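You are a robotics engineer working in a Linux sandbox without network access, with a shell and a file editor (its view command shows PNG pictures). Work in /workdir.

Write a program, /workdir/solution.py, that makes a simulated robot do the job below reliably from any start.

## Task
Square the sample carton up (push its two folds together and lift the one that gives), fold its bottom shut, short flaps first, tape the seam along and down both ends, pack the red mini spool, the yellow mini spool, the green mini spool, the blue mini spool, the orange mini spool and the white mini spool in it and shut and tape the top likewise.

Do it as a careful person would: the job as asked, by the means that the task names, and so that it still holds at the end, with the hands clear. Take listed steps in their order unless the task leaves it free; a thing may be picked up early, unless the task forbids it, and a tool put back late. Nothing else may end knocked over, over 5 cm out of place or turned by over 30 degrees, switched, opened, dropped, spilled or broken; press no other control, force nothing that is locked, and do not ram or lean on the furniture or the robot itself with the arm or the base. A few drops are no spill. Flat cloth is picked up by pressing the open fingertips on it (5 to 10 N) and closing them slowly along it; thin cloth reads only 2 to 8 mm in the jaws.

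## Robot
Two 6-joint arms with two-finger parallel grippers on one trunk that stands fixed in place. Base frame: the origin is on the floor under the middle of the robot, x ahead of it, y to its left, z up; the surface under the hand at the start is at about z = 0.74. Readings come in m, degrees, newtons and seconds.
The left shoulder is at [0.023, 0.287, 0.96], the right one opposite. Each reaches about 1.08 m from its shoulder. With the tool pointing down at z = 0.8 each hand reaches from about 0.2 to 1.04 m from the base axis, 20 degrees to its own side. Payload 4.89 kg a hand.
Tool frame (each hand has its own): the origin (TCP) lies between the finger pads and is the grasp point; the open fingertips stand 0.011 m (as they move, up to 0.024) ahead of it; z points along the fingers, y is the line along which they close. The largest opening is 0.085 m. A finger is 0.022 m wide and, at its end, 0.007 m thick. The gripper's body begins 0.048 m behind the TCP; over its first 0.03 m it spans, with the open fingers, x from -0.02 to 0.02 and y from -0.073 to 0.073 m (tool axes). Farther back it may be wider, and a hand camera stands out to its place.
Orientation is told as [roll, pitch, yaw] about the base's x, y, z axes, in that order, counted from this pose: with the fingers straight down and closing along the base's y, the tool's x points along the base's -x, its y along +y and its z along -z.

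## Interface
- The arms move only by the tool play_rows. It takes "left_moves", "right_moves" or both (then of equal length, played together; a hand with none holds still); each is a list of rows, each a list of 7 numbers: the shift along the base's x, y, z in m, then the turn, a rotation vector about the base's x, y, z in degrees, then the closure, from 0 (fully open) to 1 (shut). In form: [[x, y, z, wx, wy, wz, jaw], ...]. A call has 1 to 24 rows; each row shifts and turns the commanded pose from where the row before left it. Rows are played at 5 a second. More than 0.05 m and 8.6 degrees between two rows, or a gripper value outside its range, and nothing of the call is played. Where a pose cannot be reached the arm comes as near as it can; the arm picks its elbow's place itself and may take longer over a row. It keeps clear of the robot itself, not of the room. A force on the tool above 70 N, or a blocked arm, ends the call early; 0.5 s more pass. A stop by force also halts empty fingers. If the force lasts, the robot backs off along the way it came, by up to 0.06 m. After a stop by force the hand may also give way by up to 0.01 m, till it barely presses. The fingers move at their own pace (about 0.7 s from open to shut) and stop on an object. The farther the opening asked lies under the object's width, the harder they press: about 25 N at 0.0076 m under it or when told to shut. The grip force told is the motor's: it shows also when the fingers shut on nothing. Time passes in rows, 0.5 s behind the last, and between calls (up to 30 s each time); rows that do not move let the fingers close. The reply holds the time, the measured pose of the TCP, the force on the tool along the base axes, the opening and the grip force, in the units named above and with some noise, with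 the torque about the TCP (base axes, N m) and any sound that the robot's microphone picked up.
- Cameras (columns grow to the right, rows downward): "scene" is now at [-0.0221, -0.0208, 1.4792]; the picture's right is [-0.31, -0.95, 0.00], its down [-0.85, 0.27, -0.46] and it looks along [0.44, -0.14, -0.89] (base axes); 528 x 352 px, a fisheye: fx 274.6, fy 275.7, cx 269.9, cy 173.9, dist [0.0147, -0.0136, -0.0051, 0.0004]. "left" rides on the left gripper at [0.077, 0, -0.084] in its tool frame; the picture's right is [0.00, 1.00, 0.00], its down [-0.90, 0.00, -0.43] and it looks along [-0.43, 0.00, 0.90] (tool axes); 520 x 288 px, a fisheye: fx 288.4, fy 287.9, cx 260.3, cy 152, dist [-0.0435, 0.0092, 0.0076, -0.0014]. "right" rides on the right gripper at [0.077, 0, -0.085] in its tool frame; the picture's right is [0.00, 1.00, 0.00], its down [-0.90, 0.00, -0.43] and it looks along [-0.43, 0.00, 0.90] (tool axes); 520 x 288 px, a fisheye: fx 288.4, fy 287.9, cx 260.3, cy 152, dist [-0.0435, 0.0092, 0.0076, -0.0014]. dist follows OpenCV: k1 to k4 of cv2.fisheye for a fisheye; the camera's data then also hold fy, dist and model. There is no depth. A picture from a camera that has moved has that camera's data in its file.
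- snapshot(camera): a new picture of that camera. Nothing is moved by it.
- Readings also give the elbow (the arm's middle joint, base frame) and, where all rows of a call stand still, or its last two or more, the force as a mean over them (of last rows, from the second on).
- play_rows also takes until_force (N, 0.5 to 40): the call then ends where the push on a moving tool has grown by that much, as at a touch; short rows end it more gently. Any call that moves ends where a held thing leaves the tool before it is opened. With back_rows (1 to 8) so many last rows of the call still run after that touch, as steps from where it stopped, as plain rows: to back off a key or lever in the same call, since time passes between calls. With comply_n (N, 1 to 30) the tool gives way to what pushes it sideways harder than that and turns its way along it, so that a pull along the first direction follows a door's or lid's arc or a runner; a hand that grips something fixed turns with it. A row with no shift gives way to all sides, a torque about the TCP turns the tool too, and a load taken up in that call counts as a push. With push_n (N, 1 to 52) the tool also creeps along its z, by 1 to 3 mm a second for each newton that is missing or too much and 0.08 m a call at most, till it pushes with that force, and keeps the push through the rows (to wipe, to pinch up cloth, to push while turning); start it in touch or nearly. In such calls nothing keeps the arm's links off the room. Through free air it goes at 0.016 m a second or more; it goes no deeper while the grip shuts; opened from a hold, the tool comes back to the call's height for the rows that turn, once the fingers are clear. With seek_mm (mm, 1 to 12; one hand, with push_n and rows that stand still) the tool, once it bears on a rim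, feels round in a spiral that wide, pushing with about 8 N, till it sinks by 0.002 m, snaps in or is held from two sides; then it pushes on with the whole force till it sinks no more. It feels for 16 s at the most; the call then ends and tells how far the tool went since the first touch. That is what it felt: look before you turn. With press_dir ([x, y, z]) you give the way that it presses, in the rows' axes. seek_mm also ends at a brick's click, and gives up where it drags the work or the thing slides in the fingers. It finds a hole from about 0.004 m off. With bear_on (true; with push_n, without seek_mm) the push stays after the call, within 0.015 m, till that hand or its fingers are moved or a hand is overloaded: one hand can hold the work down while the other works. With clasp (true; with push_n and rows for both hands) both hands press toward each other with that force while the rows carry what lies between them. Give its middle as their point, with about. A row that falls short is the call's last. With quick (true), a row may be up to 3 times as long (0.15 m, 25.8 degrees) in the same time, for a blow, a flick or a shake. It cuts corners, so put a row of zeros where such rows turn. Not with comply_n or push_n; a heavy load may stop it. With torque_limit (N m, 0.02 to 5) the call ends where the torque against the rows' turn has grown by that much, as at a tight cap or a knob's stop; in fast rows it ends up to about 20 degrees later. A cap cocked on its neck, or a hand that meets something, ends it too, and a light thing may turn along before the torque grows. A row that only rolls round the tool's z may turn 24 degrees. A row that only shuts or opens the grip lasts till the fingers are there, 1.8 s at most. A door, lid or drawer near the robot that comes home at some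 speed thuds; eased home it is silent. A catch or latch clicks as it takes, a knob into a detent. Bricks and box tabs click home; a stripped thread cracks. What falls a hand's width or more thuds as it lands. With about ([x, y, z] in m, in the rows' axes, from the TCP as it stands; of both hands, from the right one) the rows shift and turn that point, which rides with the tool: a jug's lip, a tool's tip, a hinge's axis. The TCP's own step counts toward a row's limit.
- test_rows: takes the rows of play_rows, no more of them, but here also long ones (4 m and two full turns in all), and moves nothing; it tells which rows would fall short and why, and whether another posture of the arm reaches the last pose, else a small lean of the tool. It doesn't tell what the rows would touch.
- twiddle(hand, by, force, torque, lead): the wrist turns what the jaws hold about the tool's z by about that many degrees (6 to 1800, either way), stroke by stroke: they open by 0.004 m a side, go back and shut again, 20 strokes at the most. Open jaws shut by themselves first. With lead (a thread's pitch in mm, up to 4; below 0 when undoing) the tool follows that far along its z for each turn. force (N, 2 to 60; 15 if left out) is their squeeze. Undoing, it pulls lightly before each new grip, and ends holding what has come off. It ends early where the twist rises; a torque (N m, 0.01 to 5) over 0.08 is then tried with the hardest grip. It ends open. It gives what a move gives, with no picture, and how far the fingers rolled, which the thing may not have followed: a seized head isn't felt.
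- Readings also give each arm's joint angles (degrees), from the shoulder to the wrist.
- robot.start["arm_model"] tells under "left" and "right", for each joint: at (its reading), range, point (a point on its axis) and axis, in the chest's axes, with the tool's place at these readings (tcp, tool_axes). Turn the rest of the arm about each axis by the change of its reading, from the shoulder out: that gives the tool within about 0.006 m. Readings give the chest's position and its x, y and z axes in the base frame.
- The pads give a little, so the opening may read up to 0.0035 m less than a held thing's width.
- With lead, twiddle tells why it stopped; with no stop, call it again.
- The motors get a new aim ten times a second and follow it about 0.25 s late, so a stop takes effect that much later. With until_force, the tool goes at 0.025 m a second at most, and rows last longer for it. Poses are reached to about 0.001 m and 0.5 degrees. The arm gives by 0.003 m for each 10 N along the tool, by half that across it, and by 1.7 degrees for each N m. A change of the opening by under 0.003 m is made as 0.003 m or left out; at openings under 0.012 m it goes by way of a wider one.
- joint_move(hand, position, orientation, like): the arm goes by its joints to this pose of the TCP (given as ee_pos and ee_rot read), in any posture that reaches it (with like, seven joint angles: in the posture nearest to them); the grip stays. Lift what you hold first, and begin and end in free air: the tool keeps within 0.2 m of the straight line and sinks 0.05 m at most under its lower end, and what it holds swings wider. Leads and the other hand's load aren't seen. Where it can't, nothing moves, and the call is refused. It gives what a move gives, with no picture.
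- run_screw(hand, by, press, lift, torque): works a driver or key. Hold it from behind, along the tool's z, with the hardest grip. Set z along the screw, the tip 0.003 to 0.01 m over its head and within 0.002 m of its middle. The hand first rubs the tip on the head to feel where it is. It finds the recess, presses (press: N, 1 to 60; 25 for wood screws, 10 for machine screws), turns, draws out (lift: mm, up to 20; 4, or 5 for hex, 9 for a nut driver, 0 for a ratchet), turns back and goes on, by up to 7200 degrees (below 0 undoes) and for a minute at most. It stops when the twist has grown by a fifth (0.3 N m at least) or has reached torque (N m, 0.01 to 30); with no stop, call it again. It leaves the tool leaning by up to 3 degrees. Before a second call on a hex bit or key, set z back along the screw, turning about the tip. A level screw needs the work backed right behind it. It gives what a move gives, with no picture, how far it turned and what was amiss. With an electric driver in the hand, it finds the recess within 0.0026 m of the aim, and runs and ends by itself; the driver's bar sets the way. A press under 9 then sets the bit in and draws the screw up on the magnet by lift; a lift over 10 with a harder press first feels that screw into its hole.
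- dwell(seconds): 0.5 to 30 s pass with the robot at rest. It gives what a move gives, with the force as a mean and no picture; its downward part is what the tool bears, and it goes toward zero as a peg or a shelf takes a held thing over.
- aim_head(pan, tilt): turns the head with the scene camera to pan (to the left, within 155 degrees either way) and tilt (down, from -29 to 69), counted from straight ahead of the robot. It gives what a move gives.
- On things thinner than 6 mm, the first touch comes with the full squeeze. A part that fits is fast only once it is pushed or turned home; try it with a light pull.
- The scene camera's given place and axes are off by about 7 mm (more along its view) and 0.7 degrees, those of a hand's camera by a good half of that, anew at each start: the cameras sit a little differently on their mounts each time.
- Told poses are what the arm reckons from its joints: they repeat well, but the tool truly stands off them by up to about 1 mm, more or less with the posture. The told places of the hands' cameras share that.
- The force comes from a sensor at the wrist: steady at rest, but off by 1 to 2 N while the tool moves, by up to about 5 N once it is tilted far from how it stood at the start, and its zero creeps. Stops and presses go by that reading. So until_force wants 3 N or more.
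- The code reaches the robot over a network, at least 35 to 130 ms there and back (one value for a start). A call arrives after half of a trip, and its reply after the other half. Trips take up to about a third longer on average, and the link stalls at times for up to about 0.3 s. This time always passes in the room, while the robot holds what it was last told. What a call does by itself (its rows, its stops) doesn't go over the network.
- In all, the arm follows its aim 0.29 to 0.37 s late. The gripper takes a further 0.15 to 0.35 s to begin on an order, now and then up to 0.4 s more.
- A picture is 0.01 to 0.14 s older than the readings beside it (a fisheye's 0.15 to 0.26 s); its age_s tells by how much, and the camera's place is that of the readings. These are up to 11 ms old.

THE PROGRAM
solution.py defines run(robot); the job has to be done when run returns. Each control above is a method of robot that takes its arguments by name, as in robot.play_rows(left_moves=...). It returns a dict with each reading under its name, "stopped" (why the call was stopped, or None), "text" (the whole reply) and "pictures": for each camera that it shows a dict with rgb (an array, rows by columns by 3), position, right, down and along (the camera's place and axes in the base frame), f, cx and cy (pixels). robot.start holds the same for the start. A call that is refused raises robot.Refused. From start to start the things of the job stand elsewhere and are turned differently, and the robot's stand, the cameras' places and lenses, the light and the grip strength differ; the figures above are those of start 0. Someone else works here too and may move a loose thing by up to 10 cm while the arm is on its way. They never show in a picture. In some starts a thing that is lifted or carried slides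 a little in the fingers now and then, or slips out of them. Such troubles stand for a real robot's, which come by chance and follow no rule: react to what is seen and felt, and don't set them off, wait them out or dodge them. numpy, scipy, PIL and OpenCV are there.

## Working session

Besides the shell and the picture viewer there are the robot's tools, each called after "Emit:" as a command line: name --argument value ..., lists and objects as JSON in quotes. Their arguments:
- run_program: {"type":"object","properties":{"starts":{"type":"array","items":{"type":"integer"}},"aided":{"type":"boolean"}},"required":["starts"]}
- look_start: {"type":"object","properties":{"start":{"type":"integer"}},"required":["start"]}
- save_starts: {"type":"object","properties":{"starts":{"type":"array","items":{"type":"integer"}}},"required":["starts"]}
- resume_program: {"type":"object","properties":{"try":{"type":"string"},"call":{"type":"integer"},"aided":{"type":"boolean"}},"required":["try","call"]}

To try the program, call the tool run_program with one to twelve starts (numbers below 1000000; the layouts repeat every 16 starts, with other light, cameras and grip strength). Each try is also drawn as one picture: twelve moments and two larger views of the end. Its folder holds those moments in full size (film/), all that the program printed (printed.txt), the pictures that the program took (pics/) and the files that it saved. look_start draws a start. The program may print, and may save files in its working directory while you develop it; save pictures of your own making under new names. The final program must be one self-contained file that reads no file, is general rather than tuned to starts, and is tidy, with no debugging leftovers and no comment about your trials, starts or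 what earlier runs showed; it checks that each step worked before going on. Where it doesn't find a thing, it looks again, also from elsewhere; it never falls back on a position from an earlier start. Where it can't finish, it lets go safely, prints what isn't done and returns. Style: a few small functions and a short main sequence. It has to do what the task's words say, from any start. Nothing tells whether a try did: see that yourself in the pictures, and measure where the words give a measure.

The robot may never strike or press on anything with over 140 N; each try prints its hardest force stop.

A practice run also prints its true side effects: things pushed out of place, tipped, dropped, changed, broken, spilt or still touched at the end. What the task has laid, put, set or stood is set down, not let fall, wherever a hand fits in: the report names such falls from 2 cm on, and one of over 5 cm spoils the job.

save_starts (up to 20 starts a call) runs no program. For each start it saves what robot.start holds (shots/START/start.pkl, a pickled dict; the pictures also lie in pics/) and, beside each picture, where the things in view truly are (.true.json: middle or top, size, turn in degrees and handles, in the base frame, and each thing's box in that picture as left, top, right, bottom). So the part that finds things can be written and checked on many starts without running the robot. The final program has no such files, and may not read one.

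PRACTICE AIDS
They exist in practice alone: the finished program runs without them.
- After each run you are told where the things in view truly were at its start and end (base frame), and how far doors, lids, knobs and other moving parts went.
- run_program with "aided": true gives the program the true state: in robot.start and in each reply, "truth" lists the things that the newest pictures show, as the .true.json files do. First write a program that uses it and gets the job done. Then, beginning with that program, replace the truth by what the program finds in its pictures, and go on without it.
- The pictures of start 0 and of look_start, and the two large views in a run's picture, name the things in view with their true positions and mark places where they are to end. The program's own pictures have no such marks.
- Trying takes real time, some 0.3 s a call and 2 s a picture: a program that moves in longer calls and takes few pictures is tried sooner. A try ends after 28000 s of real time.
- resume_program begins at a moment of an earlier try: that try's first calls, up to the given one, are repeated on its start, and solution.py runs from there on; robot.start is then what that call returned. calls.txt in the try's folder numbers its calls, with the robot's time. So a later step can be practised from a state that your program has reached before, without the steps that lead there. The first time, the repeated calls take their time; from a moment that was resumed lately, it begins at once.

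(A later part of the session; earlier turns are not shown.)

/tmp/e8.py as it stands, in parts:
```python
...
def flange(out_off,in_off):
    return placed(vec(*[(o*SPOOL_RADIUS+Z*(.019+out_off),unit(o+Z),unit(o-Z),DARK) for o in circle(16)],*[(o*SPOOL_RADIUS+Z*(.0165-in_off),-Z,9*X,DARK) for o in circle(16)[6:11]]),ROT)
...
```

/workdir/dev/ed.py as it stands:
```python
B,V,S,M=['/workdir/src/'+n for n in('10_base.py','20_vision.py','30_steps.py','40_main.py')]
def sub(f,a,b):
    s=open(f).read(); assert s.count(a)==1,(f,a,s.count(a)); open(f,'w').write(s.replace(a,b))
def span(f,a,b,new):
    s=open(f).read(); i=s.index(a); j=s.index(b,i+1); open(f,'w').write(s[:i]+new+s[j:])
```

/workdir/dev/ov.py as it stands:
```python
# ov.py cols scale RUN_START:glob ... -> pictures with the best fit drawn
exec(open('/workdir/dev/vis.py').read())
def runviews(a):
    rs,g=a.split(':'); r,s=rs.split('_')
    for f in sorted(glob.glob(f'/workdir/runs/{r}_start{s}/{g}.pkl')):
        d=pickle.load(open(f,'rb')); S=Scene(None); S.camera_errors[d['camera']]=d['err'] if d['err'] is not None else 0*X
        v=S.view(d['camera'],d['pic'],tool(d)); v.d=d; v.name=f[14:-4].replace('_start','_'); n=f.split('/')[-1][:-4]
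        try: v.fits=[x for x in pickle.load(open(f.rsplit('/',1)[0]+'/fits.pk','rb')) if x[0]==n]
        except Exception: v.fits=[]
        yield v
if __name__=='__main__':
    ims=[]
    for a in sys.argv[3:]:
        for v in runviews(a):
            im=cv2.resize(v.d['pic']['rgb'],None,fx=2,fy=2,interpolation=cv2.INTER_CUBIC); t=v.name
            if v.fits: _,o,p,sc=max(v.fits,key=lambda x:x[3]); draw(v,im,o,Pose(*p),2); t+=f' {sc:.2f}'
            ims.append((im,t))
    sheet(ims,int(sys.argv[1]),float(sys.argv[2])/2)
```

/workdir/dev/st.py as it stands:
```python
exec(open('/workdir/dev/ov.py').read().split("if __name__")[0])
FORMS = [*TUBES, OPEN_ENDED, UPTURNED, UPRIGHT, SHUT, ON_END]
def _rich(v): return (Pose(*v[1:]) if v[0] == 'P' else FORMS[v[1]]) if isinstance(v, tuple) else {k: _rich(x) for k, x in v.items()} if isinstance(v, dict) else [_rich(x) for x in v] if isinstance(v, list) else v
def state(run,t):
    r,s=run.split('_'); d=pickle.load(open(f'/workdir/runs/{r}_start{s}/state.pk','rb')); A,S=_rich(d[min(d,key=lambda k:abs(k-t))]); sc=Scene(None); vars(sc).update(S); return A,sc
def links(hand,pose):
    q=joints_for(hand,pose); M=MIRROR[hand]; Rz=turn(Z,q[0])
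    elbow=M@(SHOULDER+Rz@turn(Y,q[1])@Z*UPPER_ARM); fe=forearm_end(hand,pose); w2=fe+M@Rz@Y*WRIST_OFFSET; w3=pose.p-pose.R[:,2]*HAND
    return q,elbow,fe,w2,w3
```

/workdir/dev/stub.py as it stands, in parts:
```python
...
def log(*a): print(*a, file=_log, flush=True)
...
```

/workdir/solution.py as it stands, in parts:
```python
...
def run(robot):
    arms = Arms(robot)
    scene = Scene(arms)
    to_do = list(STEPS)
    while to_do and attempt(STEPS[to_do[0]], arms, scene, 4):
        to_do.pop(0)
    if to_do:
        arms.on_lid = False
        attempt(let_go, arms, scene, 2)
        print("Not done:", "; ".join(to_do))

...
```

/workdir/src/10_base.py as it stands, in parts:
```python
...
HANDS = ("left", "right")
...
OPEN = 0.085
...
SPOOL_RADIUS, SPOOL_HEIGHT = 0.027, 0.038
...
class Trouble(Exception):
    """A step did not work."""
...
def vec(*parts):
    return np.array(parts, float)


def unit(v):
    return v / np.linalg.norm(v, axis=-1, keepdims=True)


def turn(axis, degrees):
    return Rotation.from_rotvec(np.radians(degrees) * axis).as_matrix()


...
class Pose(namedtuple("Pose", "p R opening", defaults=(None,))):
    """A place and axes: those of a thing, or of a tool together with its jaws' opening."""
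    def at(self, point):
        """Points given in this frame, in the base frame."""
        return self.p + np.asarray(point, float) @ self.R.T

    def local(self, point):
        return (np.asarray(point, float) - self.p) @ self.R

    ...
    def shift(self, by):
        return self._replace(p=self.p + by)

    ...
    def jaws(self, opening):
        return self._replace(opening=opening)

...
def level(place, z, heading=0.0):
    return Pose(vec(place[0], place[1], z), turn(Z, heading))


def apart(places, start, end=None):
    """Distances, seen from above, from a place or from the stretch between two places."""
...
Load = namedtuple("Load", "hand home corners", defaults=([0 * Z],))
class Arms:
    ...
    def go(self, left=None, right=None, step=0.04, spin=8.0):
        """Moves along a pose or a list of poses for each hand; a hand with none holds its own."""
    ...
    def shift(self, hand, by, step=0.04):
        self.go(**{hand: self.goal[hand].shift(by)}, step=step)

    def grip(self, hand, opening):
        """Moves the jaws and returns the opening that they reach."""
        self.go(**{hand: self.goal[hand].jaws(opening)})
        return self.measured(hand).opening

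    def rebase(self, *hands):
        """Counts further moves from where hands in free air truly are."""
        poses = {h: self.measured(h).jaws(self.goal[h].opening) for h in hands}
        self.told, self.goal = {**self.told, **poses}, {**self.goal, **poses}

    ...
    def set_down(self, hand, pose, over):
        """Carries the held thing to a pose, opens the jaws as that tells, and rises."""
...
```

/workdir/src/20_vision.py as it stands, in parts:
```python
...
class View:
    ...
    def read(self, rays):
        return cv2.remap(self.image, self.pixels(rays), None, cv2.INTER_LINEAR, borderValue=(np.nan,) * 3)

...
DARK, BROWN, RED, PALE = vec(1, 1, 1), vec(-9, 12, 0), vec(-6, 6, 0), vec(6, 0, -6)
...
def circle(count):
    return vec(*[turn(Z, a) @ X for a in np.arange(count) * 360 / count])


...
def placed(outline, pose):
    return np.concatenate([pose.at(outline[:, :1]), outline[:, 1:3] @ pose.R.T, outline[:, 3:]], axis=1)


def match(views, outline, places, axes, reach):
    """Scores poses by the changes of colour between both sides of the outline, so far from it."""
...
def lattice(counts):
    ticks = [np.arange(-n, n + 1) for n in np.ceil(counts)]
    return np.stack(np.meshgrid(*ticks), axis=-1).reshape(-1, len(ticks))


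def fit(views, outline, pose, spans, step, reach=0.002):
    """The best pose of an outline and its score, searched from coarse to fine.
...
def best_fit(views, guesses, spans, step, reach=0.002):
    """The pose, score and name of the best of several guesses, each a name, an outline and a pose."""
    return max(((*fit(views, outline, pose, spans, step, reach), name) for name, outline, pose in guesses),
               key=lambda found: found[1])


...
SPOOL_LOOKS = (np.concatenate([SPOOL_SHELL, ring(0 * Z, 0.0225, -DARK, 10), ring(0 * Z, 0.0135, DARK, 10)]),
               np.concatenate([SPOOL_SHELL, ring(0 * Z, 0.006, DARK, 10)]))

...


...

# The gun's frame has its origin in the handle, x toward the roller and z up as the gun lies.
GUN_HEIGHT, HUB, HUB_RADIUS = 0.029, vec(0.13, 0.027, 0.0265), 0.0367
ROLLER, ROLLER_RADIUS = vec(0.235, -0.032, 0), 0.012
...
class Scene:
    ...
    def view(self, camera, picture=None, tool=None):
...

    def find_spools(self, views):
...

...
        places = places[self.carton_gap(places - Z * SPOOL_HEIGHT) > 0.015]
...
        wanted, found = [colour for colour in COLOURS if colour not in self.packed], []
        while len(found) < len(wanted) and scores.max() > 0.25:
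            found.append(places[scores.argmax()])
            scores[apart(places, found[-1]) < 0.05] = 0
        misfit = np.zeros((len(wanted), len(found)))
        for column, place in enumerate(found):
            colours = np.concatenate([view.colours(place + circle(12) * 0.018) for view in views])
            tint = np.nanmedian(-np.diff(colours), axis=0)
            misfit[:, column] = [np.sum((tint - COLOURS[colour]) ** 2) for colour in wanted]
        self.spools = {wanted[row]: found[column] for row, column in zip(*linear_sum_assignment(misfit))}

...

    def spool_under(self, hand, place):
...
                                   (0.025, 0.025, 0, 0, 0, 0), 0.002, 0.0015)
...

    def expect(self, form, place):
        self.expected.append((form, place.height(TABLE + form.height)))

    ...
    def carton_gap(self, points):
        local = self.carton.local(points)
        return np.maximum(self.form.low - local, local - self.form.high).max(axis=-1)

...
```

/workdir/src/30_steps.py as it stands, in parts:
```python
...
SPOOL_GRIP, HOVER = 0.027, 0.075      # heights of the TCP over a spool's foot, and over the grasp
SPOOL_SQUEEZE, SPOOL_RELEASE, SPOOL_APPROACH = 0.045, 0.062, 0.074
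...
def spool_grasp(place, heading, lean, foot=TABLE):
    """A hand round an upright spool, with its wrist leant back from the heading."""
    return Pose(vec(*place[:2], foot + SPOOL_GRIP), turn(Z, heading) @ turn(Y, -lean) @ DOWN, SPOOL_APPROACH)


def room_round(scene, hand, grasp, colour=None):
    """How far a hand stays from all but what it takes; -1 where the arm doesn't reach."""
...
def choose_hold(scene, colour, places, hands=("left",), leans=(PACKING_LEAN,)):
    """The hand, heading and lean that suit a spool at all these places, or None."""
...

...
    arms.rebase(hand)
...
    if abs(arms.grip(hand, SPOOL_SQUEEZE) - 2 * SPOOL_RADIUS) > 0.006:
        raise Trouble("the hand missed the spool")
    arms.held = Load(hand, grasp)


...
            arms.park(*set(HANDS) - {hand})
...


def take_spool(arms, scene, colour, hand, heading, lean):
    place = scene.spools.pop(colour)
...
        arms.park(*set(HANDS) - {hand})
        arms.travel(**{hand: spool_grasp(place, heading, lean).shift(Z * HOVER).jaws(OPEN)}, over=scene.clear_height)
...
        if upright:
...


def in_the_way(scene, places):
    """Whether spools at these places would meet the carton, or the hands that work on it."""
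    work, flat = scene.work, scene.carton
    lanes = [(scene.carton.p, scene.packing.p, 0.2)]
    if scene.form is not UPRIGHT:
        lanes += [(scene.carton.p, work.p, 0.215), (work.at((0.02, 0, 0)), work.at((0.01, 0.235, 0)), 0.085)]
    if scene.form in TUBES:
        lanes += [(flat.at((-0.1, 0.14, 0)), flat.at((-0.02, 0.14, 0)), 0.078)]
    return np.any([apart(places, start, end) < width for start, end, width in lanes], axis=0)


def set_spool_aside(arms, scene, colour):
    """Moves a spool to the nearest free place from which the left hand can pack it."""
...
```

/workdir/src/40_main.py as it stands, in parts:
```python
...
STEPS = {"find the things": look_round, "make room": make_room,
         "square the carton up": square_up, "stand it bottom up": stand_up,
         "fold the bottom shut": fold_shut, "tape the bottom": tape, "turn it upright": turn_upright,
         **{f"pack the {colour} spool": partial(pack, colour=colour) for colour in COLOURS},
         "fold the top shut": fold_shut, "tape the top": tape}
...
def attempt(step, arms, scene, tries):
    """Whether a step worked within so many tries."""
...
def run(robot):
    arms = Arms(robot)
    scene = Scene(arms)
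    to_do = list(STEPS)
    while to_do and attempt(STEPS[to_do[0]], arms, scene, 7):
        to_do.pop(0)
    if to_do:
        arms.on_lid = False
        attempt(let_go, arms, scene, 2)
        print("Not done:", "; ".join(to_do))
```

```bash
cd /workdir && python3 - <<'E'
exec(open('dev/ed.py').read())
span(V,'# The flanges of a spool that lies','''
# The gun's frame has''','''

def lying_flange(reach):
    """The thin +x flange of a spool that lies on its side, for matching at this reach."""
    outer = [(out * SPOOL_RADIUS + Z * (0.018 + reach / 2), unit(out + Z), unit(out - Z), DARK) for out in circle(16)]
    inner = [(out * SPOOL_RADIUS + Z * (0.0176 - reach), -Z, 9 * X, DARK) for out in circle(16)[6:11]]
    return placed(vec(*outer, *inner), Pose(Z * (SPOOL_RADIUS - SPOOL_HEIGHT), turn(Y, 90)))


LYING_SPOOL = np.concatenate([placed(lying_flange(0.0015), level((0, 0), 0, end)) for end in (0, 180)])
''')
span(V,'    def find_spools','        wanted, found','''    def find_spools(self, views):
        """Notes, by their colours, the spools that stand or lie on the table."""
        def rate(outline, reach, heading=0):
            return match(views, outline, places, np.broadcast_to(turn(Z, heading), (len(places), 3, 3)), reach)

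        places = self.table.at(vec(0.255, -0.405, SPOOL_HEIGHT) + lattice((82, 132, 0)) * 0.003)
        places = places[self.carton_gap(places - Z * SPOOL_HEIGHT) > 0.015]
        flanges = [rate(lying_flange(0.004), 0.004, heading) for heading in range(0, 360, 18)]
        scores = np.max([*(rate(look, 0.0025) for look in SPOOL_LOOKS), *np.minimum(flanges[:10], flanges[10:])], axis=0)
''')
span(V,'    def spool_under','    def expect','''    def spool_under(self, hand, place):
        """The pose of a spool that is expected under a hand, and whether it stands upright."""
        views, expected = [self.view(hand)], level(place, place[2])
        spool, score, _ = best_fit(views, [(None, look, expected) for look in SPOOL_LOOKS],
                                   (0.025, 0.025, 0, 0, 0, 0), 0.002, 0.0015)
        lying, lying_score = fit(views, LYING_SPOOL, expected, (0.025, 0.025, 0, 0, 0, 90), 0.002, 0.0015)
        if lying_score > max(score, 0.4):
            return lying, False
        if score < 0.3:
            raise Trouble("the spool is not where it was")
        return spool, True

''')
span(S,'def take_spool','def in_the_way','''def grip_spool(arms, hand, grasp):
    arms.rebase(hand)
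    arms.go(**{hand: [grasp.shift(Z * 0.05), grasp]}, step=0.012)
    if abs(arms.grip(hand, SPOOL_SQUEEZE) - 2 * SPOOL_RADIUS) > 0.006:
        raise Trouble("the hand missed the spool")
    arms.held = Load(hand, grasp)


def stand_spool_up(arms, scene, lying):
    """Takes a spool that lies on its side across its winding and sets it down on a flange."""
    for hand, (first, last), end in product(HANDS, ((40, -50), (-50, 40), (30, -50), (-35, 40)), (0, 180)):
        grasp = spool_grasp(lying.p, lying.heading + end, first)
        hold = choose_hold(scene, None, [lying.p], (hand,), (last,))
        if hold and room_round(scene, hand, grasp) > 0:
            arms.park(*set(HANDS) - {hand})
            arms.travel(**{hand: grasp.shift(Z * HOVER)}, over=scene.clear_height)
            grip_spool(arms, hand, grasp)
            return arms.set_down(hand, spool_grasp(lying.p, *hold[1:]), scene.clear_height)
    raise Trouble("there is no way to stand the spool up")


def take_spool(arms, scene, colour, hand, heading, lean):
    place = scene.spools.pop(colour)
    for _ in range(3):
        arms.park(*set(HANDS) - {hand})
        arms.travel(**{hand: spool_grasp(place, heading, lean).shift(Z * HOVER).jaws(OPEN)}, over=scene.clear_height)
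        spool, upright = scene.spool_under(hand, place)
        if upright:
            return grip_spool(arms, hand, spool_grasp(spool.p, heading, lean))
        stand_spool_up(arms, scene, spool)
    raise Trouble(f"the {colour} spool does not stay upright")


''')
sub(M,'attempt(STEPS[to_do[0]], arms, scene, 4)','attempt(STEPS[to_do[0]], arms, scene, 7)')
E
cat > /tmp/e9.py <<'E'
exec(open('/workdir/dev/st.py').read())
import collections
class Stop(Exception): pass
class A:
    def park(s,*a): pass
    def travel(s,over=0,**k): raise Stop(*k)
rng=np.random.default_rng(1)
for run in('054_126','054_132','054_128','054_124','054_133','054_134'):
  L=open(f'/workdir/runs/{run[:3]}_start{run[4:]}/log.txt').read(); C=collections.Counter(); U=collections.Counter()
  for c,t in dict(re.findall(r'## pack the (\w+) spool (\S+)',L)[::-1]).items():
    _,s=state(run,float(t)+(22 if c=='red' else 0))
    if c not in s.spools: continue
    p0=s.spools.pop(c)
    for i in range(25):
        p=p0+((s.carton.p-p0)*rng.uniform(0,1)*(i%2)+rng.normal(0,.04,3))*(1,1,0); t=s.table.local(p)
        if s.carton_gap(p)<.03 or t[0]<.02 or t[1]>-.02 or any(apart(p,q)<.056 for q in s.spools.values()): continue
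        try: stand_spool_up(A(),s,level(p,p[2],rng.uniform(-90,90)))
        except Stop as e: C[e.args[0]]+=1
        except Trouble: C['none']+=1
        s.spools[c]=p
        try:
            if choose_hold(s,c,[p]): U['ok']+=1
            else: set_spool_aside(A(),s,c)
        except Stop: U['aside']+=1
        except Trouble: U['none']+=1; U[f'g{s.carton_gap(p)*1000:.0f},{min([apart(p,q) for k,q in s.spools.items() if k!=c]+[1])*1000:.0f},x{p[0]:.2f}']=1
        s.spools.pop(c,0)
  print(run,'lying',dict(C),'upright',dict(U))
E
time python3 /tmp/e9.py
```

```text
054_126 lying {'none': 33, 'left': 59} upright {'aside': 10, 'ok': 82}
054_132 lying {'left': 88, 'right': 5, 'none': 5} upright {'ok': 98}
054_128 lying {'none': 57, 'left': 11, 'right': 3} upright {'none': 6, 'g217,1000,x1.02': 1, 'ok': 54, 'aside': 11, 'g192,90,x1.01': 1, 'g207,118,x1.04': 1, 'g209,101,x1.02': 1, 'g62,66,x0.87': 1, 'g313,176,x1.10': 1}
054_124 lying {'none': 22, 'left': 69, 'right': 5} upright {'ok': 96}
054_133 lying {'left': 85, 'none': 4} upright {'ok': 89}
054_134 lying {'none': 14, 'left': 88} upright {'ok': 102}
real	2m17.462s
user	2m17.366s
sys	0m0.087s
```

```bash
cd /workdir && wc -l src/*.py && cat src/10_base.py
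```

```text
  340 src/10_base.py
  421 src/20_vision.py
  427 src/30_steps.py
  163 src/40_main.py
 1351 total
"""Squares a flat carton, folds and tapes its bottom, packs six spools and tapes the top."""
import re
from collections import namedtuple
from functools import partial
from itertools import product

import cv2
import numpy as np
from scipy.optimize import linear_sum_assignment
from scipy.spatial.transform import Rotation

X, Y, Z = np.eye(3)
HANDS = ("left", "right")
DOWN = np.diag([-1.0, 1.0, -1.0])     # tool axes with the fingers straight down
OPEN = 0.085
TABLE = 0.74
CRUISE = 1.08                         # height at which the hands clear everything on the table

# The carton: inside half length and half width, flap length, card thickness, and the heights
# of the long and the short flaps' creases over the middle of the walls.
LENGTH, WIDTH, FLAP, CARD = 0.12, 0.085, 0.085, 0.0036
LONG_CREASE, SHORT_CREASE = 0.051, 0.047
LID = LONG_CREASE + CARD / 2          # a shut end, from the middle of the walls
RIM = LONG_CREASE + FLAP              # an open end
HEADING = 55.0                        # with the seam turned so, the arms don't cross when taping

SPOOL_RADIUS, SPOOL_HEIGHT = 0.027, 0.038
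# The spools in the order of packing, with the logarithms of red over green and green over blue.
COLOURS = {"red": (0.63, 0.05), "yellow": (0.07, 0.53), "green": (-0.42, 0.33),
           "blue": (-0.18, -0.36), "orange": (0.31, 0.33), "white": (0.0, 0.0)}


class Trouble(Exception):
    """A step did not work."""


# ---------------------------------------------------------------- geometry

def vec(*parts):
    return np.array(parts, float)


def unit(v):
    return v / np.linalg.norm(v, axis=-1, keepdims=True)


def turn(axis, degrees):
    return Rotation.from_rotvec(np.radians(degrees) * axis).as_matrix()


def turn_between(start, end):
    """Rotation vector, in degrees, that takes one orientation to another."""
    return np.degrees(Rotation.from_matrix(end @ start.T).as_rotvec())


class Pose(namedtuple("Pose", "p R opening", defaults=(None,))):
    """A place and axes: those of a thing, or of a tool together with its jaws' opening."""

    def at(self, point):
        """Points given in this frame, in the base frame."""
        return self.p + np.asarray(point, float) @ self.R.T

    def local(self, point):
        return (np.asarray(point, float) - self.p) @ self.R

    def carry(self, pose):
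        """A pose given in this frame, in the base frame."""
        return Pose(self.at(pose.p), self.R @ pose.R, pose.opening)

    def relate(self, pose):
        """A pose given in the base frame, in this frame."""
        return Pose(self.local(pose.p), self.R.T @ pose.R, pose.opening)

    def shift(self, by):
        return self._replace(p=self.p + by)

    def spin(self, degrees):
        return self._replace(R=turn(Z, degrees) @ self.R)

    def height(self, z):
        return self.shift(Z * (z - self.p[2]))

    def jaws(self, opening):
        return self._replace(opening=opening)

    @property
    def heading(self):
        return np.degrees(np.arctan2(self.R[1, 0], self.R[0, 0]))


def level(place, z, heading=0.0):
    return Pose(vec(place[0], place[1], z), turn(Z, heading))


def apart(places, start, end=None):
    """Distances, seen from above, from a place or from the stretch between two places."""
    offsets = (places - start)[..., :2]
    if end is not None:
        way = (end - start)[:2]
        offsets = offsets - np.clip(offsets @ way / (way @ way + 1e-9), 0, 1)[..., None] * way
    return np.linalg.norm(offsets, axis=-1)


def tip_reach(opening):
    """How far the fingertips stand ahead of the TCP."""
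    return np.interp(opening, [0, 0.03, 0.045, 0.06, 0.075, OPEN],
                     [0.0235, 0.023, 0.0213, 0.0187, 0.0143, 0.0105])


def tip_at(point, R, opening, x=0.0, y=0.0):
    """The tool pose that puts the spot (x, y) of the fingertips' plane at a point."""
    return Pose(point - R @ vec(x, y, tip_reach(opening)), R, opening)


def tip_on(point, normal, R, opening, finger=0):
    """The tool pose that rests both fingertips, or finger +1 or -1, on a face."""
    slope = np.abs(normal @ R)
    half = 0.00325 if finger else opening / 2 + 0.0065
    return tip_at(point + normal * (0.011 * slope[0] + half * slope[1]), R, opening,
                  y=finger * (opening / 2 + 0.00325))


# ---------------------------------------------------------------- the arms

MIRROR = {"left": np.diag([1.0, -1.0, 1.0]), "right": np.eye(3)}
SHOULDER = vec(0.06, -0.42, 0.96)     # of the right arm; the left one is its mirror image
UPPER_ARM, FOREARM, WRIST_OFFSET, WRIST, HAND = 0.425, 0.392, 0.134, 0.1, 0.242
JOINT_RANGE = vec([-165, -90, 18, -60, 12, -170], [165, 107, 159, 267, 165, 170])


def joints_for(hand, pose):
    """Joint angles that reach a pose with the elbow up, or None."""
    mirror = MIRROR[hand]
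    R = mirror @ pose.R @ mirror
    wrist = mirror @ pose.p - R[:, 2] * HAND - SHOULDER
    radius = np.hypot(*wrist[:2])
    if radius <= WRIST_OFFSET:
        return None
    q1 = np.degrees(np.arctan2(wrist[1], wrist[0]) - np.arcsin(WRIST_OFFSET / radius))
    along = R[:, 2] @ turn(Z, q1)
    q5 = np.degrees(np.arccos(np.clip(along[1], -1, 1)))
    pitch = np.degrees(np.arctan2(-along[0], -along[2]))
    out, _, up = wrist @ turn(Z, q1) - turn(Y, pitch)[:, 0] * WRIST
    bend = (out ** 2 + up ** 2 - UPPER_ARM ** 2 - FOREARM ** 2) / (2 * UPPER_ARM * FOREARM)
    if abs(bend) > 1:
        return None
    q3 = np.degrees(np.arccos(bend))
    q2 = np.degrees(np.arctan2(out, up)
                    - np.arctan2(FOREARM * np.sqrt(1 - bend ** 2), UPPER_ARM + FOREARM * bend))
    q = vec(q1, q2, q3, (q2 + q3 - pitch + 76) % 360 - 76, q5, 0)
    roll = tool_axes("right", q).T @ R
    q[5] = np.degrees(np.arctan2(roll[1, 0], roll[0, 0]))
    return q


def tool_axes(hand, q):
    R = turn(Z, q[0]) @ turn(Y, q[1] + q[2] - q[3]) @ turn(X, 90 - q[4]) @ DOWN @ turn(Z, q[5])
    return MIRROR[hand] @ R @ MIRROR[hand]


def wrist_joints(hand, pose):
    """The places of the two joints at the forearm's end."""
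    q = joints_for(hand, pose)
    arm = (turn(Y, q[1]) * UPPER_ARM + turn(Y, q[1] + q[2]) * FOREARM) @ Z
    return [MIRROR[hand] @ (SHOULDER + turn(Z, q[0]) @ (arm + Y * aside)) for aside in (0, WRIST_OFFSET)]


def reaches(hand, *poses):
    """Whether the arm reaches these poses with some room left in every joint."""
    return all(q is not None and np.all(q > JOINT_RANGE[0]) and np.all(q < JOINT_RANGE[1])
               for q in (joints_for(hand, pose) for pose in poses))


def within_reach(hand, pose):
    """The pose, drawn toward the shoulder as far as the arm's length asks."""
    inward = unit((MIRROR[hand] @ SHOULDER - pose.p) * vec(1, 1, 0))
    for drawn in np.arange(0, 0.3, 0.005):
        q = joints_for(hand, pose.shift(inward * drawn))
        if q is not None and q[2] > JOINT_RANGE[0, 2]:
            return pose.shift(inward * drawn)
    return pose


def blend(start, end, part):
    R = Rotation.from_rotvec(np.radians(turn_between(start.R, end.R)) * part).as_matrix()
    return Pose(start.p + (end.p - start.p) * part, R @ start.R, end.opening)


def rows_needed(start, end, step, spin):
    return max(1, int(np.ceil(max(np.linalg.norm(end.p - start.p) / step,
                                  np.linalg.norm(turn_between(start.R, end.R)) / spin))))


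def subdivide(start, stations, step, spin):
    """Fills in rows between stations; each is a dict with a pose for either hand."""
    rows = []
    for end in stations:
        count = max(rows_needed(start[h], end[h], step, spin) for h in HANDS)
        rows += [{h: blend(start[h], end[h], (k + 1) / count) for h in HANDS} for k in range(count)]
        start = end
    return rows


# What a hand carries: the tool's pose that puts it back, and its corners in the tool's frame.
Load = namedtuple("Load", "hand home corners", defaults=([0 * Z],))


class Arms:
    """Moves both hands through absolute poses and keeps the latest readings."""

    def __init__(self, robot):
        self.robot = robot
        self.reply = robot.start
        self.told = {h: self.measured(h) for h in HANDS}    # the robot's own commanded poses
        self.goal = dict(self.told)                         # where the hands are meant to be
        self.sounds = ""
        self.held = None                                    # a Load
        self.on_lid = False                                 # only the left hand keeps the flaps shut

    def measured(self, hand):
        R = Rotation.from_euler("xyz", self.reply[hand + "_ee_rot"], degrees=True).as_matrix()
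        return Pose(vec(*self.reply[hand + "_ee_pos"]), R @ DOWN, self.reply[hand + "_opening"])

    def force(self, hand):
        return vec(*self.reply[hand + "_ft_force"])

    def picture(self, camera):
        return self.robot.snapshot(camera=camera)["pictures"][camera]

    def go(self, left=None, right=None, step=0.04, spin=8.0):
        """Moves along a pose or a list of poses for each hand; a hand with none holds its own."""
        paths = {h: [path] if isinstance(path, Pose) else path
                 for h, path in zip(HANDS, (left, right)) if path is not None}
        stations = [{**self.goal, **dict(zip(paths, poses))} for poses in zip(*paths.values())]
        rows = subdivide(self.goal, stations, step, spin)
        while rows:
            rows = subdivide(self.told, rows[:1], 0.049, 8.5) + rows[1:]
            rows = rows[self.play(rows[:24]):]
        self.goal = stations[-1]

    def play(self, rows):
        """Plays one call and returns how many of its rows are done."""
        moves = {h + "_moves": [[*(b[h].p - a[h].p).tolist(), *turn_between(a[h].R, b[h].R).tolist(),
                                 float(np.clip(1 - b[h].opening / OPEN, 0, 1))]
                                for a, b in zip([self.told] + rows, rows)] for h in HANDS}
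        self.reply = self.robot.play_rows(**moves)
        self.sounds += " ".join(re.findall(r"heard:(.*)", self.reply["text"]))
        why = self.reply["stopped"] or "".join(re.findall(r".*out of reach.*", self.reply["text"]))
        if not why:
            self.told = rows[-1]
            return len(rows)
        row = re.search(r"row (\d+)", why)
        done = min(int(row[1]), len(rows)) - 1 if row else len(rows) - 1
        self.told = {h: self.measured(h).jaws(rows[done][h].opening) for h in HANDS}
        self.goal = {**self.goal, **{h: self.told[h] for h in HANDS[self.on_lid:]}}
        if "held thing left" not in why:
            raise Trouble(why)
        self.check_hold()                 # that is also told when two fingers just stop touching the card
        return done

    def wait(self, seconds):
        self.reply = self.robot.dwell(seconds=seconds)

    def shift(self, hand, by, step=0.04):
        self.go(**{hand: self.goal[hand].shift(by)}, step=step)

    def grip(self, hand, opening):
        """Moves the jaws and returns the opening that they reach."""
        self.go(**{hand: self.goal[hand].jaws(opening)})
        return self.measured(hand).opening

    def rebase(self, *hands):
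        """Counts further moves from where hands in free air truly are."""
        poses = {h: self.measured(h).jaws(self.goal[h].opening) for h in hands}
        self.told, self.goal = {**self.told, **poses}, {**self.goal, **poses}

    def travel(self, over=CRUISE, **ends):
        """Goes up, across and down to poses in free air, turning the way that the joints allow."""
        def raised(hand, pose):
            corners = self.held.corners if self.held and self.held.hand == hand else [0 * Z]
            return pose.shift(Z * max(0, over - pose.at(corners)[:, 2].min()))

        legs = {}
        for hand, end in ends.items():
            self.rebase(hand)
            first = np.delete(vec(*self.reply[hand + "_joint angles"]), 2)
            last = joints_for(hand, end)
            if last is None:
                raise Trouble(f"the {hand} hand cannot reach {end.p.round(2)}")
            legs[hand] = raised(hand, self.goal[hand]), raised(hand, end), first, last
        count = 1 + int(max(max(np.abs(last - first).max() / 7, np.linalg.norm(b.p - a.p) / 0.04)
                            for a, b, first, last in legs.values()))
        paths = {}
        for hand, (a, b, first, last) in legs.items():
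            across = [Pose(a.p + (b.p - a.p) * t, tool_axes(hand, first + (last - first) * t), b.opening)
                      for t in np.arange(1, count) / count]
            paths[hand] = [within_reach(hand, raised(hand, pose)) for pose in (a, *across, b)] + [ends[hand]]
        self.go(**paths, spin=8.4)

    def stay_near(self, **ends):
        """Travels with those hands that aren't about there already."""
        ends = {h: end for h, end in ends.items() if rows_needed(self.goal[h], end, 0.03, 6) > 1}
        if ends:
            self.travel(**ends)

    def park(self, *hands):
        self.stay_near(**{h: Pose(MIRROR[h] @ vec(0.5, -0.45, CRUISE), DOWN, OPEN) for h in hands})

    def check_hold(self):
        hand = self.held and self.held.hand
        if hand and self.measured(hand).opening < self.goal[hand].opening + 0.002:
            self.held = None
            raise Trouble(f"the {hand} hand lost what it carried")

    def release(self, hand, opening):
        self.check_hold()
        self.held = None
        self.grip(hand, opening)

    def set_down(self, hand, pose, over):
        """Carries the held thing to a pose, opens the jaws as that tells, and rises."""
        holding = pose.jaws(self.goal[hand].opening)
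        self.travel(**{hand: holding.shift(Z * 0.05)}, over=over)
        self.rebase(hand)
        self.go(**{hand: holding}, step=0.007)
        self.release(hand, pose.opening)
        self.shift(hand, Z * 0.07)

    def press(self, hand, direction, newtons, limit, unloaded=None):
        """Advances in small steps until the hand pushes so hard; returns how far it went."""
        unloaded = self.force(hand) if unloaded is None else unloaded
        gone = 0.0
        while (unloaded - self.force(hand)) @ direction < newtons:
            if gone >= limit:
                raise Trouble(f"the {hand} hand found nothing to press on")
            self.shift(hand, direction * 0.003)
            self.wait(0.5)                # the force reads true only at rest
            gone += 0.003
        return gone
```

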